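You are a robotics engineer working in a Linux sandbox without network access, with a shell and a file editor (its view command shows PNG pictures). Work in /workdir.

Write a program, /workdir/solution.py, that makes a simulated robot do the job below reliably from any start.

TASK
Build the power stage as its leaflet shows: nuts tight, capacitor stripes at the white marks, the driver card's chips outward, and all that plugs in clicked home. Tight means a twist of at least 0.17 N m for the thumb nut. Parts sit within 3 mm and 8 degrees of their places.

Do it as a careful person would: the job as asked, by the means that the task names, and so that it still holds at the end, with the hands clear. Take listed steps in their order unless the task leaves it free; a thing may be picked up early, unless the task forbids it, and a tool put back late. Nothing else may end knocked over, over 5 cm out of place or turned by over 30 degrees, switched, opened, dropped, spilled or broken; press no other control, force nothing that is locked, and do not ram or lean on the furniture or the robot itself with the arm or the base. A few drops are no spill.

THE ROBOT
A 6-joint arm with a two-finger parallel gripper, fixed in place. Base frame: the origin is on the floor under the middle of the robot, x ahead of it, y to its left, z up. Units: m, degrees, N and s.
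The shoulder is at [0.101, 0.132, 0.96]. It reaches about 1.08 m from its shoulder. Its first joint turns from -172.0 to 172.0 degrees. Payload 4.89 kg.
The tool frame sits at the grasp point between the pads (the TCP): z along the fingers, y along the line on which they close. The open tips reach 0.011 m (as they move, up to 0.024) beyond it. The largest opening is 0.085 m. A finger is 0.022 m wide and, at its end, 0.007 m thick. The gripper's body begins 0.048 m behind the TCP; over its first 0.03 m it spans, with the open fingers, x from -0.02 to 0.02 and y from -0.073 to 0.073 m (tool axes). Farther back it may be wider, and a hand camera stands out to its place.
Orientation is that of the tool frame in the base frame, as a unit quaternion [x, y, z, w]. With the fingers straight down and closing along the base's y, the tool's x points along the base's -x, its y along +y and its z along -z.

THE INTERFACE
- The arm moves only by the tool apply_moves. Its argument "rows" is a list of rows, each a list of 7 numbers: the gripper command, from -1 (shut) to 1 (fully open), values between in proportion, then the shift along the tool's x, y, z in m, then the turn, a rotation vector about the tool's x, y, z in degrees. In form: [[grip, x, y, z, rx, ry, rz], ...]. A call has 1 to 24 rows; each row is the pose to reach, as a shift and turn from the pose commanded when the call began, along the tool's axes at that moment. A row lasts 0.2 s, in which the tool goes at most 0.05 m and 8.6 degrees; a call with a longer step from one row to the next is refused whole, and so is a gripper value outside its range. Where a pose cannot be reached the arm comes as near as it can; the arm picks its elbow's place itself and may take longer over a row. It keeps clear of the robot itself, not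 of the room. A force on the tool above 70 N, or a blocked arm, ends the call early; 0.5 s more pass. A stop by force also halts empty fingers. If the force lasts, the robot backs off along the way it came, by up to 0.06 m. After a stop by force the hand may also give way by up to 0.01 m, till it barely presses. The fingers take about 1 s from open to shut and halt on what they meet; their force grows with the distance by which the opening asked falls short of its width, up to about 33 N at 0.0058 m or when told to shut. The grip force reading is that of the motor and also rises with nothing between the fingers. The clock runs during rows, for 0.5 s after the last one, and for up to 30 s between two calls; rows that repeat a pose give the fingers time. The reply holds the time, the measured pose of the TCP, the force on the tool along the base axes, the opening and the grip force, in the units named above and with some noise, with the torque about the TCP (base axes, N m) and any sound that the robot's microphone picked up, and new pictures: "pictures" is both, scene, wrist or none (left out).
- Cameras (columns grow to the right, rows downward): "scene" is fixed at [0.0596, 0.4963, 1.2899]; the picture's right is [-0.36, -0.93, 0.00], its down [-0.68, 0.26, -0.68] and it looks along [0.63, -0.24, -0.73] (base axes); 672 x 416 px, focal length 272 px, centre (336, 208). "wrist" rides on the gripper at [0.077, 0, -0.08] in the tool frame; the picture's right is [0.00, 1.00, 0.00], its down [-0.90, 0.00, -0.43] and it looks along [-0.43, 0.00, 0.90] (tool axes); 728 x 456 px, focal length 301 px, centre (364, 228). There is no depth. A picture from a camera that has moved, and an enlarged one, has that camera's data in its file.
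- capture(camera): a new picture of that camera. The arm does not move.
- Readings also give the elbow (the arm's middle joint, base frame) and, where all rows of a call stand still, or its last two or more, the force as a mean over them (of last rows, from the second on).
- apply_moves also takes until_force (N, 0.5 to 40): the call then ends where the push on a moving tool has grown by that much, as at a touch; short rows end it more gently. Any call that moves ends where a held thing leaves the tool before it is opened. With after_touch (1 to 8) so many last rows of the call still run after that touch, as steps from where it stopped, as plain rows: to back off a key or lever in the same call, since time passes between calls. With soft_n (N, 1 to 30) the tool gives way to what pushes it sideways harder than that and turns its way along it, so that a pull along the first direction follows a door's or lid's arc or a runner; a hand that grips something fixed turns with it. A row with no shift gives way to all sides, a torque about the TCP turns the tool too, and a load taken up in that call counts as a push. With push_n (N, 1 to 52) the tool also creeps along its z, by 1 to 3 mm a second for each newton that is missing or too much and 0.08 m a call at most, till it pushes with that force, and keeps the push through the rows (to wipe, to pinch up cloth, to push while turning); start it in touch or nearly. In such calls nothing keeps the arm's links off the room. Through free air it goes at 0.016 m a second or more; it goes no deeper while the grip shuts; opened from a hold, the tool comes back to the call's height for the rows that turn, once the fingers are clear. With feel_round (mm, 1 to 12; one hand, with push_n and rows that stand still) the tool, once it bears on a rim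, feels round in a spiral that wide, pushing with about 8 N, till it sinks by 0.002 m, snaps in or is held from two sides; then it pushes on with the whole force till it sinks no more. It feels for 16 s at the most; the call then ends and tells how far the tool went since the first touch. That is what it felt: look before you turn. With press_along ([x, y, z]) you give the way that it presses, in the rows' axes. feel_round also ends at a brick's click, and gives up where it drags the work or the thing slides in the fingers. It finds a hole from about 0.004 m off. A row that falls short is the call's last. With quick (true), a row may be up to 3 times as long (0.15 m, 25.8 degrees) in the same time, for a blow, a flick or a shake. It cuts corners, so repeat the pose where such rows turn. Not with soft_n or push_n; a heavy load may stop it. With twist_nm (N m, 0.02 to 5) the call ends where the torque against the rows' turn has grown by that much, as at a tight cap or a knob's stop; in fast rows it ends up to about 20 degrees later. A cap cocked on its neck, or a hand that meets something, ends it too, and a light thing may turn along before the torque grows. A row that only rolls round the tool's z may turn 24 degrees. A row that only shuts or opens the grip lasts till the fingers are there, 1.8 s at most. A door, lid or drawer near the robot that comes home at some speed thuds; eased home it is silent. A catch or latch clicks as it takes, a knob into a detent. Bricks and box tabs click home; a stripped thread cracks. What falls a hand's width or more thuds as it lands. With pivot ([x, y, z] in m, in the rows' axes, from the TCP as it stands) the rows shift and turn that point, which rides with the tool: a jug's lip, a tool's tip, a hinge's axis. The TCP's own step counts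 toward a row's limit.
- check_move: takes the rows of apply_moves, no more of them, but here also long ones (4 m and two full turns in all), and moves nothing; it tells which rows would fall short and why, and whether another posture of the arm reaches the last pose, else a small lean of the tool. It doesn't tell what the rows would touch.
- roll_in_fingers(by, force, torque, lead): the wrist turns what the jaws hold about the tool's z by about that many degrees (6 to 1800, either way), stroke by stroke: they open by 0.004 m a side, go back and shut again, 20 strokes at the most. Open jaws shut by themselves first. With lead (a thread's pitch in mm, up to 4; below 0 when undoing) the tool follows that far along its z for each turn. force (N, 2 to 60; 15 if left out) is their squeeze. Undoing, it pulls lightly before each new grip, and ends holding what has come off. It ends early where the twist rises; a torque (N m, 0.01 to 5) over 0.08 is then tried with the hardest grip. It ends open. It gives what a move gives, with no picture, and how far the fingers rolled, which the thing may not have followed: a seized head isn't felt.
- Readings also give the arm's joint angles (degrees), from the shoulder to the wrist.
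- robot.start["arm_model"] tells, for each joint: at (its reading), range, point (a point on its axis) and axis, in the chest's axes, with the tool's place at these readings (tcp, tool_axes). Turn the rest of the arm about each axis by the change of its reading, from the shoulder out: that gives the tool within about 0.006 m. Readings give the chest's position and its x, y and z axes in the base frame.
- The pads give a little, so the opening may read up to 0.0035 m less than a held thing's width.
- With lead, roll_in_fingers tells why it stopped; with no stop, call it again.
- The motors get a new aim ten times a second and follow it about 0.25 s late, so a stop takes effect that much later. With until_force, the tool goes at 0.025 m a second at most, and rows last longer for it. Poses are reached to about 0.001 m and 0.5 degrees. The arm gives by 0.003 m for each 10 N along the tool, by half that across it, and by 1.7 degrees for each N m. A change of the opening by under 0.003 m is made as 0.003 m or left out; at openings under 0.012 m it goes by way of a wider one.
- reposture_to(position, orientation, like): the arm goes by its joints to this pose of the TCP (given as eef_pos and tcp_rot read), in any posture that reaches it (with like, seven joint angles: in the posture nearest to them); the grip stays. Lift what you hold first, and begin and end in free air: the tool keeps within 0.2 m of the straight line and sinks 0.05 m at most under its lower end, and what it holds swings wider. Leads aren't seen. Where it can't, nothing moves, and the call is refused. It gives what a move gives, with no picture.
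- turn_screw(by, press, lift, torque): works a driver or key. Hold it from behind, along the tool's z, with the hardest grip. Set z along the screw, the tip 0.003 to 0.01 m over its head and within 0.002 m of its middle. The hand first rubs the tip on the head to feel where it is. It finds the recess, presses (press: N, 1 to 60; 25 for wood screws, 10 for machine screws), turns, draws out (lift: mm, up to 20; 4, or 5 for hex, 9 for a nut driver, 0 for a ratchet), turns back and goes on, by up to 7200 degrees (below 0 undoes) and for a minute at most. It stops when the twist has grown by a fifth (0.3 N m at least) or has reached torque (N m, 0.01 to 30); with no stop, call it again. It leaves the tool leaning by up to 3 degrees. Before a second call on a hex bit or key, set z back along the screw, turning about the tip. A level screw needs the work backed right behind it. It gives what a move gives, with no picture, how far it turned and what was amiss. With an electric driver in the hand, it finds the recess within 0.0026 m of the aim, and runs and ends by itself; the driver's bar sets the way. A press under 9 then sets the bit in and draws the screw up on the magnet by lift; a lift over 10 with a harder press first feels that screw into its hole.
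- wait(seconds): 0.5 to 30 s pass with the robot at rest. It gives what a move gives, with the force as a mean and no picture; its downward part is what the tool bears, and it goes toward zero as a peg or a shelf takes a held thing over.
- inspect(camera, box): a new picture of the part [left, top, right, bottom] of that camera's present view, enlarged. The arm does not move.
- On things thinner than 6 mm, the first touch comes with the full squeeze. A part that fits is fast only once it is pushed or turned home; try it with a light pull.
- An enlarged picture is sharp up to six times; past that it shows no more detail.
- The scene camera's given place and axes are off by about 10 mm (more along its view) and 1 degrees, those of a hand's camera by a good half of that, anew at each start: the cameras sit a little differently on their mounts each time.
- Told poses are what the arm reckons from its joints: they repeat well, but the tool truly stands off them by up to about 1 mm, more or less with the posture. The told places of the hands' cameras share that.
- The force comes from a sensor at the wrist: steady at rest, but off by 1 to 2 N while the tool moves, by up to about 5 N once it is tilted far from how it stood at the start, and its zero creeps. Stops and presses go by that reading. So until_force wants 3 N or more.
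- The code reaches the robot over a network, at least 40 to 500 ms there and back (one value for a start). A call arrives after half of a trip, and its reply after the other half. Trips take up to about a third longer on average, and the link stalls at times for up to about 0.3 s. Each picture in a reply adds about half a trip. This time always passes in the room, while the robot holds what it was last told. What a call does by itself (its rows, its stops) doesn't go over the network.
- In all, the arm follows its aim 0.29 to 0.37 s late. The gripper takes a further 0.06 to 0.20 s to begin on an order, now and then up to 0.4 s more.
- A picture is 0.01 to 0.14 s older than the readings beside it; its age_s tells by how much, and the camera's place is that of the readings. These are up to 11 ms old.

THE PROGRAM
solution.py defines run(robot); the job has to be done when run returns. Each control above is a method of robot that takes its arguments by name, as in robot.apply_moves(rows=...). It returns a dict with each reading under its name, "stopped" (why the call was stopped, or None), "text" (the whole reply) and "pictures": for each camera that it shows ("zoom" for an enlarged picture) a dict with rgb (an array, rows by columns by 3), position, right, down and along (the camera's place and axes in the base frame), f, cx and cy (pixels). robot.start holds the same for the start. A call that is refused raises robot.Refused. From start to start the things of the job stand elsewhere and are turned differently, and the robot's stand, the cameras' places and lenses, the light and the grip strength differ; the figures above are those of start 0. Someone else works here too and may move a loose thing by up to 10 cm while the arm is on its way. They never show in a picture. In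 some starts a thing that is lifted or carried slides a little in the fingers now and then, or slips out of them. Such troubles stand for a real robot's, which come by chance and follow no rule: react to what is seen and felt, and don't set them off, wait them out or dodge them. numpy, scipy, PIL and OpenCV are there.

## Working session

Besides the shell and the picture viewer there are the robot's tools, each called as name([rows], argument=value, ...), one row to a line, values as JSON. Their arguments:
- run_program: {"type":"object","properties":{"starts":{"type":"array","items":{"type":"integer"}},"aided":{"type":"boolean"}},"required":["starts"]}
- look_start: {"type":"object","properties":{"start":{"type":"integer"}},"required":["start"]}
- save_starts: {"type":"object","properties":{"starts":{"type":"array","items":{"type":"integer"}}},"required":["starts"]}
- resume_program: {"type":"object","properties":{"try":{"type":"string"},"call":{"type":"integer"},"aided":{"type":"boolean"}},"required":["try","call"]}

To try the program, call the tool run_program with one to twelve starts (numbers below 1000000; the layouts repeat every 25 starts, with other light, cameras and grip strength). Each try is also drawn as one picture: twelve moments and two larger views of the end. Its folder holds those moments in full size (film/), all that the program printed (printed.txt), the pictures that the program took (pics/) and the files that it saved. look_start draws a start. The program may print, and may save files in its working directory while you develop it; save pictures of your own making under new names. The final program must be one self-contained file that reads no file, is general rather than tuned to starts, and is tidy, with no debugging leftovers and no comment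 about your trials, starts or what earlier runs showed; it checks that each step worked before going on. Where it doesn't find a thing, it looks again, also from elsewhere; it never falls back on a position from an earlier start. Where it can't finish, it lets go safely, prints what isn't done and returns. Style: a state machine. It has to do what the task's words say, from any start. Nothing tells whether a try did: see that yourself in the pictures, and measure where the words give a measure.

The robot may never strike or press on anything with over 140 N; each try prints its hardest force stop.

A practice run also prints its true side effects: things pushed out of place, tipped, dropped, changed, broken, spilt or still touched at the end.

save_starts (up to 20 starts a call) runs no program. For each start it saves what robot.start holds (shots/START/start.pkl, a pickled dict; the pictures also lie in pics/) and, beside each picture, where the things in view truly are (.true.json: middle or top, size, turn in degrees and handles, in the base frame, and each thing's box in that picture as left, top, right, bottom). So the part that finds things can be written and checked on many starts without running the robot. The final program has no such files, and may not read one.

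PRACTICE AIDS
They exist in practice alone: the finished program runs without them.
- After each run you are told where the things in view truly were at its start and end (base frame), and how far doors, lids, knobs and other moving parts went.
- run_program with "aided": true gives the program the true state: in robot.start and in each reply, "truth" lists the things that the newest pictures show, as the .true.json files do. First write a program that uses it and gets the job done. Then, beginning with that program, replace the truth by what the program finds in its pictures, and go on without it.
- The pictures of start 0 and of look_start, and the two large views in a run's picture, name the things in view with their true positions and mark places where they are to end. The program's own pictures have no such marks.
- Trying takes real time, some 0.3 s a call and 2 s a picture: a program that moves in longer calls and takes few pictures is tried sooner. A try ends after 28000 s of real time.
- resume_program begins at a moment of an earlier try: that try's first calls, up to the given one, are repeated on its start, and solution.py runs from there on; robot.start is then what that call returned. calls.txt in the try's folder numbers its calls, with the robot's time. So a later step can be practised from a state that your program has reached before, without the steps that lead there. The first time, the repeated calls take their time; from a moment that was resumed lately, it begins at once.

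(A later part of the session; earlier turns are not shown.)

```bash
cd /workdir && cat src/j_job.py
```

```text
# ---------------------------------------------------------------- the job

class State(Enum):
    FIND_BENCH = auto()
    CALIBRATE = auto()
    SURVEY = auto()
    CHOOSE = auto()
    SEARCH = auto()
    LOCATE = auto()
    GRASP = auto()
    LIFT = auto()
    SET_DOWN = auto()
    ALIGN = auto()
    INSERT = auto()
    PRESS = auto()
    TIGHTEN = auto()
    CHECK = auto()
    RECOVER = auto()
    PUT_ASIDE = auto()
    INSPECT = auto()
    FINISH = auto()


STEPS_PER_SEAT, TROUBLES_PER_SEAT, STEPS_BEFORE_SEATS = 100, 10, 12
NUT_TORQUE = 0.24
SEARCH_PLACES = [np.array([x, y, 0.0]) for x in range(-630, 631, 180) for y in (-140, 50)]


class Job:
    """The state machine. Each state is the method of its name, and returns the next state."""

    def __init__(self, robot):
        self.robot, self.arm, self.stock = robot, Arm(robot), Stock()
        self.seats, self.rng = [replace(seat) for seat in SEATS], np.random.default_rng(0)
        self.seat = self.part = self.move = None
        self.held = None           # the part in the fingers, in the tool frame
        self.lost = np.zeros(3)    # where a part that is missing was last known
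        self.views, self.searched, self.tried = [], [], []
        self.steps = self.troubles = self.misses = 0

    def run(self, state=State.FIND_BENCH):
        while state:
            state = self.step(state)

    def step(self, state):
        counter, limit = (self.seat, STEPS_PER_SEAT) if self.seat else (self, STEPS_BEFORE_SEATS)
        counter.steps += 1
        if counter.steps > limit or self.troubles > TROUBLES_PER_SEAT:
            state = State.FINISH
        try:
            return getattr(self, state.name.lower())()
        except (Trouble, self.robot.Refused) as trouble:
            print(f"{state.name}: {trouble}")
            self.troubles += 1
            return None if state is State.FINISH else State.RECOVER if self.seat else State.FIND_BENCH

    # ------------------------------------------------------------ looking

    def look_from(self, T, zoom, row):
        self.arm.asked = OPEN
        self.arm.travel(self.arm.raised(T, 0), self.stock.room())
        return self.arm.picture(zoom, row)

    def two_views(self, body, distance=240, zoom=2.5, row=190):
        """Views of a body from two sides about a right angle apart; after troubles, the sides vary."""
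        arm, room, target = self.arm, self.stock.room(), body.centre
        points = apply(body.T, body.shape.skin[0][:40])
        others = [other for other in self.stock.bodies(body) if other is not BENCH and other.distance(target[None])[0] > 0]
        options = []
        for turn in range(-135, 136, 15):
            for lean, farther in ((32, 0), (42, 0), (20, 20), (32, 60)):
                T = arm.aim(target, rot(Z, turn) @ arm.outward(target), lean, distance + farther, row)
                if arm.joints(T) is not None and room.hand_clearance(T, OPEN, 22) >= 22:
                    hidden = np.any([other.hides(points, (T @ arm.camera)[:3, 3]) for other in others], axis=0).mean()
                    cost = 60 * hidden + 0.3 * abs(lean - 32) + 0.1 * farther + (turn / 45) ** 2
                    options.append((cost + 15 * min(self.troubles, 2) * self.rng.random(), turn, T))
        if not options:
            raise Trouble("no place to look from")
        pairs = [(a[0] + b[0] + 0.4 * abs(b[1] - a[1] - 90), a[2], b[2]) for a in options for b in options]
        poses = min(pairs, key=lambda pair: pair[0])[1:]
        return [self.look_from(T, zoom, row) for T in sorted(poses, key=lambda T: gap(T, arm.tool)[1])]

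    def seen(self, part, views, give=(0.2, 0.15)):
        """The part as its edges show it near its pose, given how freely it may rise and tip; None if it is not there."""
        search, fit = self.stock.search(part.kind, views, part), Part(part.kind, part.T)
        rise, tip = give
        fit_edges(fit, views, search.depths, prior=(part.T, springs((1, 1, rise), (tip, tip, 1.5 * tip))))
        search.rate(fit)
        there = fit.plain or fit.edges > 0.6 and fit.colour > -0.5 or fit.edges > 0.72
        return fit if there and np.linalg.norm(fit.centre - part.centre) < 3.5 else None

    def find_bench(self):
        arm = self.arm
        hints = [heading(middle - PCB_MIDDLE[0] * rot(Z, heading(middle) - 90)[:, 0])
                 for middle, _ in likely_boards(View(self.robot.start["pictures"]["scene"]))[:1]]
        for turn in hints + [45, -45, 0, 80, -80, 115, -115]:
            arm.station = pose(rot(Z, turn) @ (780, 0, BOARD_HEIGHT), rot(Z, turn - 90))
            for target, distance in (((40, 0, 0), 450), ((0, 0, 0), 560)):
                view = self.look_from(arm.aim(np.array(target), Y, 17, distance, 150), 1.7, 150)
                found = chassis_in(view)
                if found is not None:
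                    arm.station, self.views = pose(found[:3, 3], rot(Z, heading(found[:3, 0]))), [view]
                    return State.CALIBRATE
        print("The chassis was not found.")
        return State.FINISH

    def calibrate(self):
        arm, misfit = self.arm, np.inf
        for turn, lean in ((75, 25), (0, 50), (-75, 25), (0, 10), (40, 40), (-40, 40), (0, 30)):
            view = self.look_from(arm.aim(np.array([10, 0, 20.0]), rot(Z, turn) @ Y, lean, 330, 150), 1.7, 150)
            if chassis_in(view, view.told @ inv(view.T)) is not None:
                self.views.append(view)
                arm.station, arm.mount, misfit = calibrate(self.views, arm.station, arm.mount)
            if len(self.views) >= 5 and misfit < 0.7:
                return State.SURVEY
        raise Trouble("the views of the chassis do not agree")

    def survey(self):
        arm, views = self.arm, []
        for x in (-440, -220, 0, 220, 440):
            target = np.array([x, -75, 0.0])
            views.append(self.look_from(arm.aim(target, unit(2 * Y + arm.outward(target)), 15, 520, 150), 1.7, 150))
        self.stock.skyline = Skyline(leaflet_in(self.views + views))
        self.stock.update(views)
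        return State.CHOOSE

    def search(self):
        """Looks at one more stretch of the bench, outward from where the missing part was last known."""
        lost = np.clip(self.lost, (-630, -190, 0), (630, 90, 0))
        places = [place for place in (lost, *SEARCH_PLACES) if all(np.linalg.norm(place - done) > 60 for done in self.searched)]
        if not places:
            places, self.searched, self.stock.doubted, self.troubles = [lost], [], [], self.troubles + 1
        place = min(places, key=lambda place: np.linalg.norm(place - lost))
        self.searched.append(place)
        self.stock.update(self.two_views(Part(self.seat.kind, pose(place + ground_level(place) * Z)), 330, 1.7, 150))
        return State.CHOOSE

    # ------------------------------------------------------------ taking a part

    def choose(self):
        seat = next((seat for seat in self.seats if seat.part is None), None)
        if seat is None:
            return State.INSPECT
        self.seat = seat
        parts = [part for part in self.stock.loose if blocks(part, seat)] or [part for part in self.stock.loose if part.kind == seat.kind]
        if not parts or len(self.searched) < 4 and any(self.stock.missing(kind) > 0 for kind in KINDS):
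            return State.SEARCH
        self.part = min(parts, key=self.effort) if len(parts) > 1 else parts[0]
        return State.LOCATE

    def plan(self, part, grip=None):
        return Planner(self.arm, self.stock, part, self.seat if part.kind == self.seat.kind else None, self.tried, grip).plan()

    def effort(self, part):
        move = self.plan(part)
        return -1 if sits_in(part, self.seat, 8, 15) else move.cost + 30 * (not move.seated) if move else 1e3

    def locate(self):
        stock, old = self.stock, self.part
        stock.doubted.append(old)
        if stock.doubts(old) > 2:
            stock.loose.remove(old)
            return State.CHOOSE
        views = self.two_views(old)
        stock.loose.remove(old)
        search = stock.search(old.kind, views)
        fits = [search.polish(search.refine(Part(old.kind, old.T), (4, 3, 3, 2, 1.5, 1, 1, 0.7, 0.5))), search.find(old.centre)]
        part = self.part = max((fit for fit in fits if fit and fit.plain), key=lambda fit: fit.score, default=None)
        stock.loose += [part] if part else []
        stock.update(views, part)
        if part is None:
            print(f"The {old.kind} is not where it was.")
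            self.lost, self.troubles = old.centre, self.troubles + 1
            return State.CHOOSE
        stock.doubted.pop()
        if not self.seat.clicks and sits_in(part, self.seat, 7 if part.kind == "nut" else 2) and self.troubles < 3:
            stock.loose.remove(part)
            return State.TIGHTEN if part.kind == "nut" else State.CHECK
        self.move = self.plan(part)
        self.part = part if self.move else self.in_the_way(part) or part
        if self.part is not part:
            return State.LOCATE
        self.move = self.move or Planner(self.arm, stock, part, None, self.tried).snatch()
        if not self.move:
            raise Trouble(f"no way to take the {part.kind}")
        return State.GRASP

    def in_the_way(self, part):
        """A loose neighbour that has to be moved before the part can be taken, or None."""
        spacing = lambda other: other.distance(apply(part.T, part.shape.cloud)).min()
        near = sorted((other for other in self.stock.loose if other is not part and spacing(other) < 90), key=spacing)
        near = [other for other in near if other.kind not in ("plate", "card")]
        for away in [[other] for other in near] + [near]:
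            stock = Stock([other for other in self.stock.loose if other not in away], self.stock.mounted, self.stock.skyline)
            if Planner(self.arm, stock, part, self.seat if part.kind == self.seat.kind else None).plan():
                for other in filter(self.plan, away):
                    return other
        return None

    def grasp(self):
        arm, part, grip = self.arm, self.part, self.move.grip
        self.tried.append(part.T @ grip.T)
        arm.travel(backed(part.T @ grip.T, Planner.APPROACH), self.stock.room())
        seen = self.seen(part, [arm.picture(2, 250)])
        if not seen:
            print(f"The {part.kind} does not show where it should.")
            self.troubles += 1
            return State.LOCATE
        part.T = seen.T
        T = part.T @ grip.T
        arm.grip(self.move.opening)
        if arm.feel(backed(T, 6), 7, 8) or arm.feel(T, 7) and gap(arm.tool, T)[0] > 2.5:
            raise Trouble(f"the fingers met something beside the {part.kind}")
        if grip.hold.flat is not None:
            arm.feel(shifted(T, -6 * Z), 5, 1.5)
        arm.grip(0)
        if not max(grip.hold.width - 4.5, 1) < arm.opening < grip.hold.width + 2.5:
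            raise Trouble(f"the fingers did not close on the {part.kind}")
        self.tried.pop()
        self.stock.loose.remove(part)
        self.held, arm.load, self.misses, self.searched = Part(part.kind, inv(arm.tool) @ part.T), arm.opening, 0, []
        self.held.T[1, 3] = inv(grip.T)[1, 3]
        self.move.grip = Grip(grip.hold, inv(self.held.T), 0)
        return State.LIFT

    def lift(self):
        """Lifts the part straight up, or else works it out; one that is fast in its seat stays there."""
        arm, part, start = self.arm, self.part, self.arm.tool
        caught = arm.feel(shifted(start, 22 * Z), 10)
        if caught and sits_in(part, self.seat):
            self.let_go()
            return State.CHECK
        if caught:
            arm.feel(start, 10)
            caught = arm.run(way_out(self.held, arm.tool, arm.opening, self.stock.room(), self.rng), until_force=20)
        if caught:
            self.let_go()
            self.stock.loose.append(part)
            self.tried.append(start)
            raise Trouble(f"the {part.kind} is caught")
        return State.ALIGN if self.move.seated else State.PUT_ASIDE if self.move.goal is None else State.SET_DOWN

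    # ------------------------------------------------------------ holding a part

    def sight(self):
        """Fits the part in the fingers anew and returns the view. Unless it has slid, it keeps its height."""
        arm, kind, axes = self.arm, self.held.kind, self.arm.tool[:3, :3]
        view = arm.picture(1.5 if self.held.shape.radius > 50 else 2, 290)
        depth, pads = view.render([CHASSIS, *self.stock.mounted])[0], arm.tool @ pose((tip_reach(arm.opening) - 6) * Z)
        expected = Part(kind, arm.tool @ self.held.T)
        lever = pads[:3, 3] - expected.centre
        loose = springs((3, 0.7, 3), (0.7, 6, 0.7), axes, axes, lever)
        steady = springs((0.8, 0.8, 0.2), (0.5, 0.5 + 0.1 * np.linalg.norm(lever[:2]), 0.5), about=axes, lever=lever)

        def fitted(stiffness, reaches, shift=(0, 0, 0), turn=0):
            part = Part(kind, pads @ pose(shift, rot(Y, turn)) @ inv(pads) @ expected.T)
            part.edges = fit_edges(part, [view], [depth], (*reaches, 1.5, 1, 1, 0.7, 0.5, 0.5, 0.4, 0.3), (part.T, stiffness))
            return part

        def roughly(part):
            return fit_edges(Body(part.shape, part.T), [view], [depth], (1,), (part.T, steady))

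        best = max((fitted(steady, (1.5,), y * Y) for y in (0, -0.8, 0.8)), key=lambda part: part.edges)
        rival = fitted(loose, (4, 4, 3, 2, 2, 1.5))
        if rival.edges > best.edges + 0.12 or np.linalg.norm(best.centre - expected.centre) > 2.5:
            best = rival
        if best.edges < 0.78:
            downs = [-R[2] * (1, 0, 1) for R in (axes, self.part.T[:3, :3] @ self.held.T[:3, :3].T)]
            rival = max((fitted(loose, (4, 4, 3, 2, 2, 1.5), far * down, turn) for down in downs[:1 + (angle(*downs) > 15)]
                         for far in range(-5, 26, 5) for turn in range(-24, 25, 12)), key=lambda part: part.edges)
            if rival.edges + roughly(rival) > best.edges + roughly(best) + 0.24:
                best = rival
        if best.edges < 0.35:
            raise Trouble(f"the {kind} does not show in the fingers as it should")
        self.held = Part(kind, inv(arm.tool) @ best.T @ stripe_turn(best, [view] if self.move.seated else []))
        self.held.edges = best.edges
        return view

    def seat_offset(self, view):
        """The shift at which the view shows the seat, against where the arm reckons it."""
        chassis = Body(CHASSIS.shape, np.eye(4))
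        depth = view.render([Body(self.held.shape, self.arm.tool @ self.held.T), *self.stock.mounted])[0]
        prior = np.eye(4), springs((1, 1, 0.3), (0.02, 0.02, 0.05))
        fit_edges(chassis, [view], [depth], (1.5, 1.5, 1, 1, 0.7, 0.5, 0.5, 0.4), prior)
        return apply(chassis.T, self.seat.place) - self.seat.place

    def has_slid(self):
        """Whether the part sits so differently in the fingers that the move had to be planned anew."""
        grip = Grip(self.move.grip.hold, inv(self.held.T), 0)
        far, turn = gap(grip.T, self.move.grip.T)
        if far < 3 and turn < 6:
            return False
        move = self.plan(Part(self.held.kind, self.arm.tool @ self.held.T), grip)
        if not move:
            self.misses += 3
            raise Trouble(f"the {self.held.kind} has slid too far in the fingers")
        self.move = move
        return True

    def tool_for(self, goal):
        """The tool pose that brings the held part to the goal."""
        if self.held.kind == "nut":
            planned = goal @ self.move.grip.T
            axis = planned[:3, :3] @ self.held.T[:3, 2]
            R = rot(np.cross(axis, goal[:3, 2]) + 1e-9 * X, angle(axis, goal[:3, 2])) @ planned[:3, :3]
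            return pose(goal[:3, 3] - R @ self.held.T[:3, 3], R)
        return goal @ inv(self.held.T)

    def height(self):
        """How far the held part is above its goal."""
        return (self.arm.tool @ self.held.T)[2, 3] - self.move.goal[2, 3]

    def let_go(self):
        arm = self.arm
        self.lost, self.held = arm.tool[:3, 3], None
        arm.grip(min(self.move.grip.hold.width + Planner.RELEASE, OPEN))
        arm.move(backed(arm.tool, Planner.APPROACH), 8)

    def set_down(self):
        arm, goal, kind = self.arm, self.move.goal, self.held.kind
        arm.travel(self.tool_for(shifted(goal, 30 * Z)), self.stock.room(), self.held)
        self.sight()
        if self.has_slid():
            return State.ALIGN if self.move.seated else State.SET_DOWN
        arm.feel(self.tool_for(shifted(goal, 6 * Z)), 6, 6)
        for force in (4, 6, 7):
            if self.height() > 2.2:
                arm.feel(self.tool_for(shifted(goal, -6 * Z)), force, 1.5)
        if not -5 < self.height() < 6:
            raise Trouble(f"the {kind} did not meet the board where it should")
        self.part = Part(kind, arm.tool @ self.held.T)
        self.stock.loose.append(self.part)
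        self.tried.append(arm.tool)
        self.let_go()
        return State.LOCATE if kind == self.seat.kind else State.CHOOSE

    # ------------------------------------------------------------ mounting it

    def align(self):
        arm, lead, goal = self.arm, self.seat.lead, self.move.goal
        arm.travel(self.tool_for(shifted(goal, (lead + 25) * Z)), self.stock.room(), self.held)
        offset = self.seat_offset(self.sight())
        if self.has_slid():
            return State.ALIGN if self.move.seated else State.SET_DOWN
        arm.settle(self.tool_for(shifted(goal, offset + (lead + 3) * Z)), 1)
        offset = self.seat_offset(self.sight())
        arm.settle(self.tool_for(shifted(goal, offset + (lead + 2) * Z)))
        return State.INSERT

    def insert(self):
        arm, seat, goal = self.arm, self.seat, self.move.goal
        lower = lambda: arm.feel(shifted(arm.tool, -(self.height() + 4 * (seat.kind != "plate")) * Z), 6, 1.5)
        arm.clicked = False
        lower()
        if self.height() > (seat.lead - 1.5 if seat.clicks else seat.rest + 2.5):
            arm.work_in(9)
            if not arm.clicked:
                arm.move(self.tool_for(pose((arm.tool @ self.held.T)[:3, 3], goal[:3, :3])))
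                lower()
        if not seat.rest - 2.8 < self.height() < (seat.lead + 0.3 if seat.clicks else seat.rest + 2.8):
            raise Trouble(f"the {seat.kind} does not go in")
        if seat.clicks:
            return State.PRESS
        self.let_go()
        return State.TIGHTEN if seat.kind == "nut" else State.CHECK

    def press(self):
        for force in (28, 38):
            if not self.arm.clicked:
                self.arm.push(force)
        if not self.arm.clicked:
            raise Trouble(f"the {self.seat.kind} did not click home")
        self.let_go()
        return State.CHECK

    def tighten(self):
        arm, room = self.arm, self.stock.room()
        nut = Part("nut", pose(np.array(self.seat.place) + self.seat.rest * Z))
        at = np.array(self.seat.place) + (35.3 + tip_reach(24)) * Z
        T = min((pose(at, frame(side * X, -Z)) for side in (1, -1)), key=lambda T: T[:3, 0] @ arm.outward(at))
        arm.asked, self.lost = 36, nut.centre
        arm.travel(shifted(T, 40 * Z), Room([*self.stock.bodies(), nut], self.stock.skyline))
        if not self.seen(nut, [arm.picture(2, 250)], (3, 1)):
            raise Trouble("the nut does not stand on its stud")
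        if arm.feel(T, 7):
            raise Trouble("the fingers met something beside the nut")
        for _ in range(6):
            arm.note(self.robot.roll_in_fingers(by=720, force=25, torque=NUT_TORQUE, lead=0.7))
            if "torque" in (arm.reply["stopped"] or ""):
                arm.move(shifted(arm.tool, 40 * Z), 10)
                return State.CHECK
            arm.move(pose(at, arm.tool[:3, :3]))
        raise Trouble("the nut does not get tight")

    def in_place(self, part, seat, views):
        fit = self.seen(part, views, (1, 0.7))
        return fit is not None and sits_in(Part(fit.kind, fit.T @ stripe_turn(fit, views)), seat)

    def check(self):
        seat = self.seat
        part = Part(seat.kind, pose(seat.place))
        self.lost = part.centre
        if not (self.in_place(part, seat, [self.arm.picture(2, 250)]) or self.in_place(part, seat, self.two_views(part))):
            raise Trouble(f"the {seat.kind} does not sit in its place")
        seat.part, self.troubles, self.tried = part, 0, []
        self.stock.mounted.append(part)
        return State.CHOOSE

    # ------------------------------------------------------------ troubles, and the end

    def recover(self):
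        """Backs away. A part that is still held as it should be gets another try."""
        arm = self.arm
        if self.held:
            self.lost, as_before = arm.tool[:3, 3], arm.load is not None
            arm.grip(0)
            if arm.opening > 1:
                arm.load, self.misses = arm.opening, self.misses + 1
                arm.feel(shifted(arm.tool, 20 * Z), 25)
                return State.ALIGN if as_before and self.move.seated and self.misses < 3 else State.PUT_ASIDE
            self.held = None
        else:
            arm.grip(min(max(arm.asked, arm.opening + 8), OPEN))
        arm.feel(backed(arm.tool, Planner.APPROACH), 15, 8)
        return State.CHOOSE

    def put_aside(self):
        """Lowers what is in the fingers onto a free place of the board, however it hangs, to be found and taken anew."""
        arm, room = self.arm, self.stock.room()
        spots = Planner(arm, self.stock, Part(self.held.kind, arm.tool @ self.held.T), None).spots
        poses = [pose(spot + 26 * Z, frame(rot(Z, turn) @ X, -Z)) for _, spot in spots for turn in range(0, 360, 30)]
        poses = [T for T in poses if arm.joints(T) is not None and room.hand_clearance(T, arm.opening + 8) > 2
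                 and room.body_clearance(Body(self.held.shape, T @ self.held.T), standing=True) > 5]
        if poses:
            T = min(poses[:12], key=lambda T: gap(T, arm.tool)[1])
            arm.travel(shifted(T, 90 * Z), room, self.held)
        arm.feel(shifted(arm.tool, (10 - arm.tool[2, 3]) * Z), 4)
        self.let_go()
        return State.CHOOSE

    def inspect(self):
        """Looks the whole stage over; a part that has left its place is to be mounted again."""
        views = self.two_views(CHASSIS, 330, 1.7, 150)
        for seat in self.seats:
            part = seat.part
            if seat.kind != "plate" and not (self.in_place(part, seat, views) or self.in_place(part, seat, self.two_views(part))):
                print(f"The {seat.kind} does not show in its place.")
                self.stock.mounted.remove(part)
                seat.part, self.lost = None, part.centre
                return State.CHOOSE
        return State.FINISH

    def finish(self):
        arm = self.arm
        undone = [seat.kind for seat in self.seats if seat.part is None]
        print("Not done: " + ", ".join(undone) + "." if undone else "The power stage is built.")
        if self.held:
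            arm.feel(shifted(arm.tool, 20 * Z), 25)
            self.put_aside()
        arm.move(arm.raised(arm.tool, 200))
        return None


def run(robot):
    Job(robot).run()
```

```bash
cd /workdir && cat src/e_find.py src/f_hand.py
```

```text
# ---------------------------------------------------------------- fitting by colour

SHADES = 44


def shade_cells(rgb):
    """Index into a table over all colours, with finer steps in the dark."""
    cell = (np.clip(rgb / 256, 0, 0.999) ** 0.75 * SHADES).astype(int)
    return (cell[..., 0] * SHADES + cell[..., 1]) * SHADES + cell[..., 2]


def colour_table(light):
    """How likely each cell is for each colour, under a light that scales red, green and blue.

    Faces in the shade take on the tint of the board, and glare that of the sky.
    """
    rng, table, count = np.random.default_rng(0), [], 20000
    shade, tint = rng.normal(size=(count, 1)), np.exp(rng.normal(0, 0.015, (count, 3)))
    glare, wash = rng.exponential(1, (count, 1)) * (0.9, 1, 1.1) ** rng.random((count, 1)), rng.random((count, 1))
    shaded = tint * (0.84, 0.8, 0.66) ** np.maximum(rng.uniform(-1, 1, (count, 1)), 0)
    for name, (*rgb, spread, sheen) in COLOURS.items():
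        drawn = np.hypot(rgb * (tint if name in ("board", "table") else shaded) * np.maximum(1 + spread * shade, 0.1), sheen * glare) * light
        top = drawn.max(1, keepdims=True)
        drawn += (top - drawn) * np.clip((top - 163) / 320, 0, 1) * wash
        drawn = np.minimum(drawn, 203 + 52 * np.tanh(np.maximum(drawn - 203, 0) / 52))
        counts = np.bincount(shade_cells(drawn), minlength=SHADES ** 3).astype(np.float32) / count
        table.append(ndimage.gaussian_filter(counts.reshape((SHADES,) * 3), 0.7).ravel())
    table[COLOUR_INDEX["other"]] = np.mean(table[1:], axis=0)
    return np.column_stack(table) + 1e-7


def lighting(rgb, expected):
    """The light in a picture, judged by the known surfaces in it."""
    ratios = [rgb[expected == COLOUR_INDEX["board"]] / (150, 143, 120), rgb[expected == COLOUR_INDEX["table"]] / (77, 105, 138)]
    if sum(map(len, ratios)) < 1500:
        ratios.append(rgb[expected == COLOUR_INDEX["metal"]] / (170, 171, 170))
    ratios = np.vstack(ratios) + 0.01
    level = ratios.mean(1)
    plain = np.abs(np.log(ratios / level[:, None])).max(1) < 0.15
    if plain.sum() < 200:
        return np.ones(3)
    return np.median(ratios[plain] / level[plain, None], axis=0) * np.percentile(level[plain], 60)


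class Evidence:
    """For each pixel of a view, how much better each colour explains it than the known bodies do."""

    def __init__(self, view, known):
        self.view = view
        self.depth, expected = view.render(known)
        if view.likelihood is None:
            rgb = cv2.resize(view.rgb, expected.shape[::-1], interpolation=cv2.INTER_AREA)
            view.likelihood = colour_table(lighting(rgb, expected))[shade_cells(rgb)]
        prior = cv2.blur(np.eye(len(COLOURS), dtype=np.float32)[expected], (3, 3)) + 0.01
        self.gain = np.clip(np.log(view.likelihood / (prior * view.likelihood).sum(2, keepdims=True)), -3, 3)

    def weigh(self, shape, R, p, count, focus):
        """The evidence for the shape at each of the poses R, p, and the area on which it rests (mm2 at the focus)."""
        view = self.view
        points, _, colours, _ = shape.skin
        toward = np.einsum("nji,nj->ni", R, view.eye - p) - shape.middle
        area = shape.exposure[(toward @ DIRECTIONS.T).argmax(1), :count] * max(len(points) / count, 1)
        turn = (view.T[:3, :3].T @ R).astype(np.float32)
        seen = (turn @ points[:count].T) + ((p - view.eye) @ view.T[:3, :3]).astype(np.float32)[:, :, None]
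        depth = np.maximum(seen[:, 2], 20)
        rows, columns = self.depth.shape
        column, row = [(seen[:, k] / depth * (view.f / 2) + np.float32(view.principal[k] / 2 + 0.25)).astype(np.int32) for k in (0, 1)]
        inside = (column > 0) & (column < columns) & (row > 0) & (row < rows)
        pixel = (row * columns + column) * inside
        area *= inside * (depth < self.depth.ravel()[pixel] + 6) * (np.float32(view.project(focus)[1]) / depth) ** 2
        return (area * self.gain.ravel()[pixel * len(COLOURS) + colours[:count]]).sum(1), area.sum(1)

    def blobs(self, colours, width):
        """Pixels at the middles of patches of these colours, about so many mm wide, the plainest first."""
        strength = np.maximum(self.gain[..., [COLOUR_INDEX[c] for c in colours]].max(2), 0) * (self.depth > 150)
        size = width * self.view.f / 2 / np.median(self.depth)
        strength = cv2.GaussianBlur(strength, (0, 0), size / 3) - 0.8 * cv2.blur(strength, (int(5 * size),) * 2)
        rows, columns = np.nonzero((strength == ndimage.maximum_filter(strength, int(size) + 2)) & (strength > 0.5))
        return [(strength[r, c], np.array([2 * c + 0.5, 2 * r + 0.5])) for r, c in zip(rows, columns)]


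def ground_level(points, wider=0.0):
    """The height of the table, the board or the chassis under the points, with each step taken so much wider."""
    x, y = points[..., 0], points[..., 1]
    level = np.where((np.abs(x) < 430 + wider) & (np.abs(y + 35) < 165 + wider), 0, TABLE_TOP)
    level = np.where((np.abs(x) < 190 + wider) & (np.abs(y) < 82 + wider), np.where(x > 2 - wider, PCB_TOP, BASE_TOP), level)
    return np.where((np.abs(x + 75) < 70 + wider) & (np.abs(y) < 56 + wider), SINK_TOP, level)


class Skyline:
    """The height to stay above: the ground, the leaflet, and the strips beside and behind the board where cloths lie.

    Without the pose of its foot, the leaflet is taken to be as near and as wide as it can be.
    """

    def __init__(self, foot=None):
        self.back, self.half = (pose(-145 * Y), 300) if foot is None else (inv(foot), LEAFLET_HALF + 10)
        self.leaflet = [] if foot is None else [Body(LEAFLET, foot)]

    def __call__(self, points):
        x, y, local = points[..., 0], points[..., 1], apply(self.back, points)
        leaflet = (np.abs(local[..., 0]) < self.half) * np.minimum(LEAFLET_SLOPE * (local[..., 1] + 6), 340) + TABLE_TOP
        cloths = np.where(y > 200, np.where(x < 0, 110, 40), np.where(x < -512, 45, TABLE_TOP))
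        return np.maximum(ground_level(points), np.maximum(leaflet, cloths))

    def bears(self, place):
        """Whether a part could lie at the place, on the table and in the open."""
        return abs(place[0]) < 745 and TABLE_EDGE + 6 < place[1] < 300 and self(place) <= max(place[2], ground_level(place))


def perch_level(bodies):
    """A function like ground_level that tells how high these bodies may prop up a part that has fallen on them."""
    cells = lambda points: tuple(np.clip((points[..., k] / 4 + half).astype(int), 0, 2 * half) for k, half in enumerate((60, 35)))
    heights, cloud = np.full((121, 71), TABLE_TOP), np.vstack([apply(body.T, body.shape.cloud) for body in bodies])
    np.maximum.at(heights, cells(cloud), cloud[:, 2])
    heights = ndimage.maximum_filter(heights, 11)
    return lambda points: np.maximum(ground_level(points), heights[cells(points)])


def clearances(shape, R, p, *levels):
    """How far the shape floats over each of the levels, at each of the poses."""
    points = shape.corners[::1 + len(shape.corners) // 40] @ R.transpose(0, 2, 1) + p[:, None]
    return np.array([(points[..., 2] - level(points)).min(1) for level in levels])


SIDES = np.array([rot(X, a) for a in QUARTERS] + [rot(Y, a) for a in (90, -90)])


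def label_contrast(T, views):
    """How much paler the middle of a relay's top is than its border; None where no view shows that end."""
    facing = [unit(view.eye - apply(T, 30 * Z)) @ T[:3, 2] for view in views]
    if max(facing) < 0.22:
        return None
    view, along = views[int(np.argmax(facing))], np.linspace(-1, 1, 11)
    inner, outer = [[(9 * a, s * y, 30) for a in along for s in (-1, 1)] + [(s * x, 5.6 * a, 30) for a in along for s in (-1, 1)]
                    for x, y in ((9, 5.6), (11.8, 8.6))]
    shades = cv2.remap(view.features, view.project(apply(T, [inner, outer]))[0].astype(np.float32), None, cv2.INTER_LINEAR)
    return float(np.median((shades[0] - shades[1]) @ (1, -1, 0)))


def stripe_turn(part, views):
    """The turn about a capacitor's axis that brings its stripe to where the views show it on its top, if they do."""
    turns, blueness = np.arange(-70, 71), []
    ring = apply(part.T, [[(r * np.cos(a), r * np.sin(a), 50.2) for a in np.radians(turns)] for r in (14.6, 15.2, 15.8)])
    for view in views if part.kind == "capacitor" else ():
        pixels = view.project(ring)[0].astype(np.float32)
        if unit(view.eye - ring[1, 70]) @ part.T[:3, 2] > 0.4 and view.shows(pixels).all():
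            blueness.append(cv2.remap(view.features, pixels, None, cv2.INTER_LINEAR).mean(0) @ (0, -1, 1))
    if not blueness:
        return np.eye(4)
    rise = np.convolve(np.mean(blueness, axis=0), np.repeat([1, 0, -1], (7, 1, 7)) / 7, "valid")
    weaker, both = np.minimum(-rise[:-32], rise[32:]), rise[32:] - rise[:-32]
    return pose(R=rot(Z, turns[23 + np.argmax(both + weaker)] if weaker.max() > 0.15 else 0))


class Search:
    """Fits one kind of part to the evidence of a few views."""

    def __init__(self, kind, evidence, stock):
        self.kind, self.shape, self.evidence = kind, KINDS[kind].shape, evidence
        self.perch, self.skyline = perch_level([CHASSIS, *stock.mounted]), stock.skyline
        self.seats = [seat for seat in SEATS if seat.kind == kind and not any(np.allclose(part.T[:3, 3], seat.place) for part in stock.mounted)]
        self.views, self.depths = [e.view for e in evidence], [e.depth for e in evidence]
        self.rng = np.random.default_rng(0)

    def merit(self, R, p, focus, count=2000):
        evidence, area = np.sum([e.weigh(self.shape, R, p, count, focus) for e in self.evidence], axis=0)
        lift, afloat = clearances(self.shape, R, p, ground_level, self.perch)
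        return evidence - area * np.minimum(0.03 * np.maximum(afloat - 9, 0) + 0.1 * np.maximum(-lift - 2, 0), 0.8), area

    def promises(self, part):
        return self.merit(part.T[None, :3, :3], part.T[None, :3, 3], part.centre)[0][0] > 0

    def seated(self):
        """Parts that have fallen into a free seat, as far as the colours suggest any."""
        parts = [Part(self.kind, pose(seat.place + lift * Z)) for seat in self.seats for lift in (seat.rest, seat.lead)]
        return [part for part in parts if self.promises(part)]

    def seeds(self):
        """Places worth a search, each with the view that shows it, the likeliest first."""
        found = [(1.5, part.centre, max(self.views, key=lambda view: view.margin(part.centre))) for part in self.seated()]
        seeds = []
        for e in self.evidence:
            for strength, pixel in e.blobs(*KINDS[self.kind].mark):
                behind = e.view.eye + e.view.rays(pixel) * lookup(e.depth, pixel)
                place = e.view.on_level(pixel, np.clip(behind[2], TABLE_TOP, 80) + 15)
                found.append((strength * (0.2 if astray(place) else 1) + 0.002 * min(e.view.margin(place), 100), place, e.view))
        for _, place, view in sorted(found, key=lambda f: -f[0]):
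            if self.skyline.bears(place) and all(np.linalg.norm(place - other) > 18 for other, _ in seeds):
                seeds.append((place, view))
        return seeds

    def climb(self, R, centre, focus, schedule, level=False):
        """Improves the best of the poses by ever smaller random steps, or only by slides if level; the best comes first."""
        middle, rng = self.shape.middle, self.rng
        for keep, children, step, count in schedule:
            R, centre = np.repeat(R[:keep], children, 0), np.repeat(centre[:keep], children, 0)
            size = step * rng.random((len(R), 1)) * (np.arange(len(R))[:, None] % children > 0)
            turn, shift = rng.normal(size=(2, len(R), 3)) * size * (rng.random((2, len(R), 3)) < 0.6)
            if level:
                R = Rotation.from_rotvec(turn * Z * 1.5 / self.shape.radius).as_matrix() @ R
            else:
                R = R @ Rotation.from_rotvec(turn * 1.5 / np.maximum(self.shape.levers, 12)).as_matrix()
            centre = centre + shift * (1, 1, not level)
            merit = self.merit(R, centre - R @ middle, focus, count)[0].reshape(-1, children)
            best = (merit.argmax(1) + np.arange(len(merit)) * children)[np.argsort(-merit.max(1))]
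            R, centre = R[best], centre[best]
        return R, centre

    def parts(self, R, centre):
        return [Part(self.kind, pose(c - r @ self.shape.middle, r)) for r, c in zip(R, centre)]

    def scatter(self, R, place):
        """Centres that put the turned shape on the ground or a perch where the first view shows the place; the best comes first."""
        rng, shape = self.rng, self.shape
        marked = shape.skin[0][np.isin(shape.skin[2], [COLOUR_INDEX[c] for c in KINDS[self.kind].mark[0]])]
        anchor = 0.7 * marked[rng.integers(0, len(marked), len(R))] + 0.3 * marked.mean(0)
        p = place + rng.normal(0, 3, (len(R), 3)) - np.einsum("nij,nj->ni", R, anchor)
        ray, perched = unit(place - self.views[0].eye), np.clip(rng.uniform(-0.9, 1.2, len(R)), 0, 1)
        lift = lambda p: ((1 - perched, perched) * clearances(shape, R, p, ground_level, self.perch)).sum(0)
        p -= np.clip(lift(p), -55, 55)[:, None] * ray / ray[2]
        p[:, 2] -= lift(p)
        order = np.argsort(-self.merit(R, p, place, 160)[0])
        return R[order], (p + R @ shape.middle)[order]

    def rough(self, place):
        """Parts near the place that suit the colours, lying on each of their sides or askew, the best first."""
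        def spin(count, lean):
            angles = np.column_stack([self.rng.uniform(0, 7, count), self.rng.normal(0, lean, count), self.rng.uniform(0, 7, count)])
            return Rotation.from_euler("ZXZ", angles).as_matrix()

        found = [self.climb(*self.scatter(spin(400, 0) @ side, place), place, [(8, 10, 6, 160)] * 2 + [(3, 16, 4, 300)] * 2, True)
                 for side in SIDES]
        askew = self.scatter(spin(1000, 0.25) @ SIDES[self.rng.integers(0, 6, 1000)], place)
        askew = self.climb(*askew, place, [(24, 10, 6, 160)] * 3 + [(8, 16, 4, 300)] * 2)
        R, centre = (np.concatenate([best[k][:1] for best in found] + [askew[k][:2]]) for k in (0, 1))
        return self.parts(*self.climb(R, centre, place, [(8, 16, 3, 300)] * 2 + [(6, 16, 2, 600)] * 2))

    def grain(self, part):
        return max(view.grain(part.centre) for view in self.views)

    def refine(self, part, reaches=(2.5, 2, 1.5, 1.5, 1, 1, 0.7, 0.5), prior=None):
        fit_edges(part, self.views, self.depths, np.maximum(reaches, 0.75 * self.grain(part)), prior)
        return self.rate(part)

    def rate(self, part):
        """Notes on the part the share of its edges that are met and how well its colours agree."""
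        grain = self.grain(part)
        part.edges = fit_edges(Body(self.shape, part.T), self.views, self.depths, (max(0.7, 1.1 * grain),))
        merit, area = self.merit(part.T[None, :3, :3], part.T[None, :3, 3], part.centre)
        part.area, part.colour = area[0], merit[0] / max(area[0], 1)
        length = sum(len(Outline(e.view, part, e.depth).rows) for e in self.evidence) * self.shape.step
        corners = apply(part.T, self.shape.corners)
        part.sunk = (ground_level(corners, -8) - corners[:, 2]).max() > 3 + 5 * grain
        part.score = merit[0] + (part.edges - 0.4) * 24 * length - 3 * area[0] * part.sunk
        return part

    def best_of(self, parts, *reaches):
        return max((self.refine(part, *reaches) for part in parts), key=lambda part: part.score)

    def polish(self, part):
        """The best fit among the part's pose and those that could be mistaken for it."""
        R, centre = part.T[:3, :3] @ KINDS[self.kind].lookalikes, part.centre
        rivals = self.parts(*self.climb(R, np.tile(centre, (len(R), 1)), centre, [(len(R), 16, 2, 600)] * 3))
        part = self.best_of([part, *rivals])
        if part.edges < 0.85:
            tipped = [part.T[:3, :3] @ rot(axis, a) for axis in (X, Y, Z) for a in (-20, 20)]
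            part = self.best_of([part] + self.parts(tipped, [part.centre] * len(tipped)))
        part.T = max((part.T @ S for S in equivalents(self.kind)), key=lambda T: round(T[2, 2], 3))
        return self.label_up(part) if self.kind == "relay" else part

    def label_up(self, relay):
        """The relay turned so that its top is the end that bears the label."""
        poses = [relay.T @ pose(15 * Z, rot(Y, quarter)) @ pose(-15 * Z) for quarter in QUARTERS]
        contrasts = [label_contrast(T, self.views) for T in poses]
        plainest = int(np.argmax([contrast or 0 for contrast in contrasts]))
        if (contrasts[plainest] or 0) > 0.08:
            return self.refine(Part("relay", poses[plainest]))
        return relay if contrasts[0] is None else self.refine(Part("relay", poses[2]))

    def find(self, place):
        """The part near the place, or None."""
        parts = [part for part in self.seated() if np.linalg.norm(part.centre - place) < 50] + self.rough(place)
        if not self.promises(parts[0]):
            return None
        part = self.best_of(parts, (3, 3, 2, 1.5, 1, 1))
        if part.edges < 0.25 or part.colour < 0:
            return None
        part = self.polish(part)
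        return part if part.plain and self.skyline.bears(part.centre) else None


def astray(place):
    """Whether a place is so far from the board that what seems to lie there may well be something else."""
    return not (-500 < place[0] < 560 and -225 < place[1] < 160)


class Stock:
    """The parts that lie loose and those that are mounted, as the pictures last showed them."""

    def __init__(self, loose=(), mounted=(), skyline=Skyline()):
        self.loose, self.mounted, self.doubted, self.skyline = list(loose), list(mounted), [], skyline

    def bodies(self, without=None):
        return [body for body in (BENCH, CHASSIS, *self.mounted, *self.loose) if body is not without]

    def room(self, without=None):
        return Room(self.bodies(without), self.skyline)

    def missing(self, kind):
        known = [part for part in self.loose + self.mounted if not astray(part.centre)]
        return sum(seat.kind == kind for seat in SEATS) - sum(part.kind == kind for part in known)

    def doubts(self, part):
        """How often a close look has failed to show such a part there."""
        return sum(other.kind == part.kind and np.linalg.norm(other.centre - part.centre) < 25 for other in self.doubted)

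    def search(self, kind, views, without=None):
        return Search(kind, [Evidence(view, self.bodies(without) + self.skyline.leaflet) for view in views], self)

    def confirm(self, part, views):
        """Fits a loose part anew where the views show it, and strikes it off if it is no longer there."""
        views = [view for view in views if view.frames(part)]
        if not views:
            return
        prior = (part.T, springs((9, 9, 0.2), (9, 9, 9))) if len(views) == 1 else None
        fresh = self.search(part.kind, views, part).refine(Part(part.kind, part.T), (3, 3, 2, 1.5, 1, 1, 0.7, 0.5), prior)
        if not fresh.plain and fresh.area > 0.5 * len(views) * part.shape.least_area:
            self.loose.remove(part)
        elif fresh.plain and (len(views) > 1 or np.linalg.norm(fresh.centre - part.centre) > 3):
            part.T = fresh.T

    def seek(self, kind, views):
        """Looks for those parts of a kind that are not accounted for."""
        search, failures = self.search(kind, views), 0
        for place, view in search.seeds():
            if any(part.distance(place[None])[0] < 4 for part in self.loose if part.kind == kind):
                continue
            showing = sorted(search.evidence, key=lambda e: (e.view is not view, -e.view.margin(place)))
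            part = Search(kind, showing[:1] + [e for e in showing[1:3] if e.view.margin(place) > -10], self).find(place)
            if part and self.doubts(part) < 2 and all(other.distance(part.centre[None])[0] > 1 for other in self.loose + self.mounted):
                self.loose.append(part)
                search = self.search(kind, views)
            else:
                failures += 1
            if self.missing(kind) <= 0 or failures > 7:
                return

    def update(self, views, fresh=None):
        for part in [part for part in self.loose if part is not fresh]:
            self.confirm(part, views)
        for kind in KINDS:
            if self.missing(kind) > 0:
                self.seek(kind, views)


# ---------------------------------------------------------------- the hand and its room

OPEN = 85.2


def tip_reach(opening):
    """How far the fingertips reach beyond the TCP."""
    return float(np.sqrt(57 ** 2 - (opening / 2 - 6.5) ** 2) - 33)


@lru_cache(512)
def hand_boxes(opening):
    """Low and high corners of boxes round the hand's +y half: pad, finger, five links, palm, body, camera, plug, wrist."""
    tip, y = tip_reach(opening), opening / 2
    crank = np.radians(32.5) - np.arcsin((y - 6.5) / 57)
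    joints = np.linspace((y + 25.6, tip - 51), (30.6 + 31.7 * np.cos(crank), -83.5 + 31.7 * np.sin(crank)), 5)
    links = [[(-13, y, back), (13, max(wide, y + 25.6) + 8.5, front)] for wide, back, front in
             ((joints[1, 0], joints[1, 1], tip - 44), (joints[2, 0], joints[2, 1], joints[1, 1]), (joints[4, 0], -96, joints[2, 1]))]
    links.append([(-13, y, tip - 44), (13, y + 30, tip - 40)])
    return np.array([[(-11, y, tip - 39), (11, y + 7, tip)], [(-8, y, tip - 39), (8, y + 13, tip - 5)],
                     [(-20, y, -48), (20, y + 14, tip - 38)], *links, [(-20, -1, -78), (20, 42, -48)],
                     [(-38, -1, -150), (38, 46, -78)], [(20, -1, -128), (102, 30, -76)], [(-57, -1, -124), (-30, 18, -84)],
                     [(-45, -1, -285), (45, 44, -150)]])


@lru_cache(512)
def hand_corners(opening):
    shares = np.array([(i, j, k) for i in (0, 1) for j in (0, 1) for k in (0, 0.5, 1)])
    half = np.vstack([low + shares * (high - low) for low, high in hand_boxes(opening)])
    return np.vstack([half, half * (1, -1, 1)])


@lru_cache(128)
def fingers_shape(opening):
    return Shape([box((low[0] - 1, high[0] + 1), (side * low[1], side * (high[1] + 2)), (low[2], high[2]), "black")
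                  for low, high in hand_boxes(opening)[:8] for side in (-1, 1)])


def hand_distance(points, opening):
    """The least distance of points in the tool frame from each box of the hand."""
    points = np.column_stack([points[:, 0], np.abs(points[:, 1]), points[:, 2]])
    boxes = hand_boxes(opening)[:, :, None]
    outside = np.maximum(np.maximum(boxes[:, 0] - points, points - boxes[:, 1]), 0)
    return np.sqrt(np.einsum("bpk,bpk->bp", outside, outside).min(1, initial=1e6))


class Room:
    """The things that the hand, and what it carries, must keep clear of."""

    def __init__(self, bodies, skyline):
        self.skyline = skyline
        points = np.vstack([apply(body.T, body.shape.cloud) for body in bodies])
        self.points = points[points[:, 2] > ground_level(points) + 0.5]
        rim = [(x, y, 0) for x in range(-430, 431, 4) for y in (-200, 130)] + [(x, y, 0) for x in (-430, 430) for y in range(-200, 131, 4)]
        edges = CHASSIS.shape.edges[0][:, :3]
        self.points = np.vstack([self.points, rim, edges[edges[:, 2] > 1]])

    def near(self, corners, margin):
        return self.points[((self.points > corners.min(0) - margin) & (self.points < corners.max(0) + margin)).all(1)]

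    def hand_clearance(self, T, opening, most=10):
        corners = apply(T, hand_corners(opening))
        above = (corners[:, 2] - self.skyline(corners)).min()
        if above <= 0:
            return above
        low = corners[corners[:, 2] < 180]
        points = self.near(low, most + 30) if len(low) else self.points[:0]
        return min(above, most, hand_distance(apply(inv(T), points), opening).min())

    def body_clearance(self, body, most=10, standing=False):
        corners = apply(body.T, body.shape.corners)
        points = self.near(corners, most)
        above = most if standing else (corners[:, 2] - self.skyline(corners)).min()
        return min(above, body.distance(points).min(initial=most))
```

```bash
cd /workdir && grep -n "CALIBRATE\|station\|relay\|GIVE\|!!" runs/054_start67/log.txt | cut -c1-420 | head -60; ls -la runs/054_start67 | head -30
```

```text
2:#2 t4 CALIBRATE 
3:   station [[0.7081776493764975, 0.7060342887732713, 0.0, 739.6688410954371], [-0.7060342887732713, 0.7081776493764975, 0.0, 472.31555412499733], [0.0, 0.0, 1.0, 750.0015188326903], [0.0, 0.0, 0.0, 1.0]] mount [-3.3  -2.06 -2.04] r[0.32 0.05 0.41]
6:    transformer [255. -31.  22.] 95; card [310.  62.  26.] 4; capacitor [ 236. -175.   17.] 89; capacitor [ 340. -129.   18.] 89; capacitor [538. -49.   5.] 88; module [-239. -113.   19.] 0; module [-335. -109.   20.] 1; plate [-270.   41.   10.] 1; plate [-346.   41.    9.] 2; red bar [ 115. -125.   15.] 1; blue bar [  98. -188.    6.] 91; fan [-401.  -54.   29.] 1; relay [448.  10.   7.] 109; nut [-237. -190.    
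110:!! DROP module ('travel', 0.25117403269426686) [-304.  -95.  118.]
112:!! ALIGN: dropped on purpose
120:    transformer [255. -31.  22.] 95; card [310.  62.  26.] 4; capacitor [ 236. -175.   17.] 89; capacitor [ 340. -129.   18.] 89; capacitor [538. -49.   5.] 88; red bar [ 115. -125.   15.] 1; blue bar [  98. -188.    6.] 91; fan [-401.  -54.   30.] 1; relay [448.  10.   7.] 109; nut [-237. -190.    9.] 77; nut [   8. -131.    9.] 78; nut [-145. -201.    5.] 59; nut [ -89. -167.    9.] 78; module [-305.  -95.   19
203:!! DROP nut ('travel', 0.32385314041372126) [-226. -174.  139.]
205:!! ALIGN: dropped on purpose
213:    transformer [255. -31.  22.] 95; card [310.  62.  26.] 4; capacitor [ 236. -175.   17.] 89; capacitor [ 340. -129.   18.] 89; capacitor [538. -49.   5.] 88; red bar [ 115. -125.   15.] 1; blue bar [  98. -188.    6.] 91; fan [-401.  -54.   30.] 1; relay [448.  10.   7.] 109; nut [   8. -131.    9.] 78; nut [ -89. -167.    9.] 77; nut [-254. -158.   21.] 180 []
271:!! DROP nut ('settle', 1) [-45. -39. 103.]
272:!! ALIGN: dropped on purpose
280:    transformer [255. -31.  22.] 95; card [310.  62.  26.] 4; capacitor [ 236. -175.   17.] 89; capacitor [ 340. -129.   18.] 89; capacitor [538. -49.   5.] 88; red bar [ 115. -125.   15.] 1; blue bar [  98. -188.    6.] 91; fan [-401.  -54.   30.] 1; relay [448.  10.   7.] 109; nut [-254. -158.   21.] 180; nut [-45. -40.  79.] 1 []
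331:!! DROP nut ('travel', 1) [-105.  -39.  111.]
332:!! ALIGN: dropped on purpose
340:    transformer [255. -31.  22.] 95; card [310.  62.  26.] 4; capacitor [ 236. -175.   17.] 89; capacitor [ 340. -129.   18.] 89; capacitor [538. -49.   5.] 88; red bar [ 115. -125.   15.] 1; blue bar [  98. -188.    6.] 91; fan [-401.  -54.   30.] 1; relay [448.  10.   7.] 109; nut [-105.  -40.   79.] 1 []
494:!! DROP capacitor ('settle', 1) [72. 47. 61.]
495:!! ALIGN: dropped on purpose
503:    transformer [254. -33.  22.] 93; capacitor [ 239. -177.   17.] 83; capacitor [538. -49.   5.] 88; fan [-401.  -54.   30.] 1; relay [448.  10.   7.] 109; card [141. 174.  31.] 15; capacitor [72. 48. 45.] 1 ['card']
508:    transformer [254. -33.  22.] 93; capacitor [ 239. -177.   17.] 83; capacitor [538. -49.   5.] 88; fan [-401.  -54.   30.] 1; relay [448.  10.   7.] 109; card [141. 174.  31.] 15; capacitor [72. 49. 45.] 2 ['card']
513:    transformer [254. -33.  22.] 93; capacitor [ 237. -175.   17.] 88; capacitor [538. -49.   5.] 88; fan [-401.  -54.   30.] 1; relay [448.   7.   7.] 96; card [141. 174.  31.] 15; capacitor [72. 48. 46.] 1 ['card']
518:    transformer [254. -33.  22.] 94; capacitor [ 237. -175.   17.] 88; capacitor [541. -50.   5.] 90; fan [-401.  -54.   30.] 1; relay [454.  11.   1.] 91; capacitor [72. 48. 46.] 1; card [310.  60.  26.] 6 []
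568:!! DROP capacitor ('travel', 0.7531945908721297) [ 238. -133.   83.]
569:!! SET_DOWN: dropped on purpose
577:    transformer [254. -32.  22.] 92; capacitor [541. -50.   5.] 90; fan [-401.  -54.   30.] 1; relay [454.  11.   2.] 89; card [310.  60.  27.] 9; capacitor [ 276. -117.   17.] 90 []
701:#598 t2031 LOCATE relay
702:!! LOCATE: no way to take the relay
704:#602 t2037 RECOVER relay
707:#604 t2046 CHOOSE relay
709:#604 t2046 LOCATE relay
710:!! LOCATE: no way to take the relay
712:#608 t2050 RECOVER relay
715:#610 t2058 CHOOSE relay
717:#610 t2058 LOCATE relay
718:!! LOCATE: no way to take the relay
720:#614 t2062 RECOVER relay
723:#616 t2070 CHOOSE relay
725:#616 t2070 LOCATE relay
726:!! LOCATE: no way to take the relay
728:#620 t2074 RECOVER relay
731:#622 t2083 CHOOSE relay
733:#622 t2083 LOCATE relay
734:!! LOCATE: no way to take the relay
736:#626 t2086 RECOVER relay
739:#628 t2095 CHOOSE relay
741:#628 t2095 LOCATE relay
742:!! LOCATE: no way to take the relay
744:#632 t2099 RECOVER relay
747:#634 t2108 CHOOSE relay
749:#634 t2108 LOCATE relay
750:!! LOCATE: no way to take the relay
752:#638 t2112 RECOVER relay
755:#640 t2120 CHOOSE relay
757:#640 t2120 LOCATE relay
758:!! LOCATE: no way to take the relay
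760:#644 t2124 RECOVER relay
763:#646 t2133 CHOOSE relay
765:#646 t2133 LOCATE relay
766:!! LOCATE: no way to take the relay
768:#650 t2137 RECOVER relay
771:#652 t2146 CHOOSE relay
total 5904
drwxr-xr-x   4 agent agent   12288 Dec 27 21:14 .
drwxr-xr-x 148 agent agent    4096 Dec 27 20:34 ..
-rw-r--r--   1 agent agent   18242 Jan  1  1970 calls.txt
-rw-r--r--   1 agent agent    3964 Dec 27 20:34 ck0010.pkl
-rw-r--r--   1 agent agent       0 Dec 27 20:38 ck0020.pkl
-rw-r--r--   1 agent agent       0 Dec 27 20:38 ck0024.pkl
-rw-r--r--   1 agent agent       0 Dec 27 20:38 ck0030.pkl
-rw-r--r--   1 agent agent       0 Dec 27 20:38 ck0031.pkl
-rw-r--r--   1 agent agent       0 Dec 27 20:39 ck0038.pkl
-rw-r--r--   1 agent agent       0 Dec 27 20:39 ck0041.pkl
-rw-r--r--   1 agent agent       0 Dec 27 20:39 ck0042.pkl
-rw-r--r--   1 agent agent       0 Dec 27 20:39 ck0046.pkl
-rw-r--r--   1 agent agent       0 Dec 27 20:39 ck0052.pkl
-rw-r--r--   1 agent agent       0 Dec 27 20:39 ck0053.pkl
-rw-r--r--   1 agent agent       0 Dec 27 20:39 ck0060.pkl
-rw-r--r--   1 agent agent       0 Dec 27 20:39 ck0063.pkl
-rw-r--r--   1 agent agent       0 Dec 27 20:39 ck0064.pkl
-rw-r--r--   1 agent agent       0 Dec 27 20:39 ck0068.pkl
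-rw-r--r--   1 agent agent       0 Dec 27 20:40 ck0074.pkl
-rw-r--r--   1 agent agent       0 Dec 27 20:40 ck0075.pkl
-rw-r--r--   1 agent agent       0 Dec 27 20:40 ck0082.pkl
-rw-r--r--   1 agent agent       0 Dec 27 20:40 ck0085.pkl
-rw-r--r--   1 agent agent       0 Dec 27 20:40 ck0086.pkl
-rw-r--r--   1 agent agent       0 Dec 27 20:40 ck0090.pkl
-rw-r--r--   1 agent agent       0 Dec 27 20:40 ck0096.pkl
-rw-r--r--   1 agent agent       0 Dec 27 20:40 ck0097.pkl
-rw-r--r--   1 agent agent       0 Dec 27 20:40 ck0102.pkl
-rw-r--r--   1 agent agent       0 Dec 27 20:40 ck0104.pkl
-rw-r--r--   1 agent agent       0 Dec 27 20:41 ck0108.pkl
```

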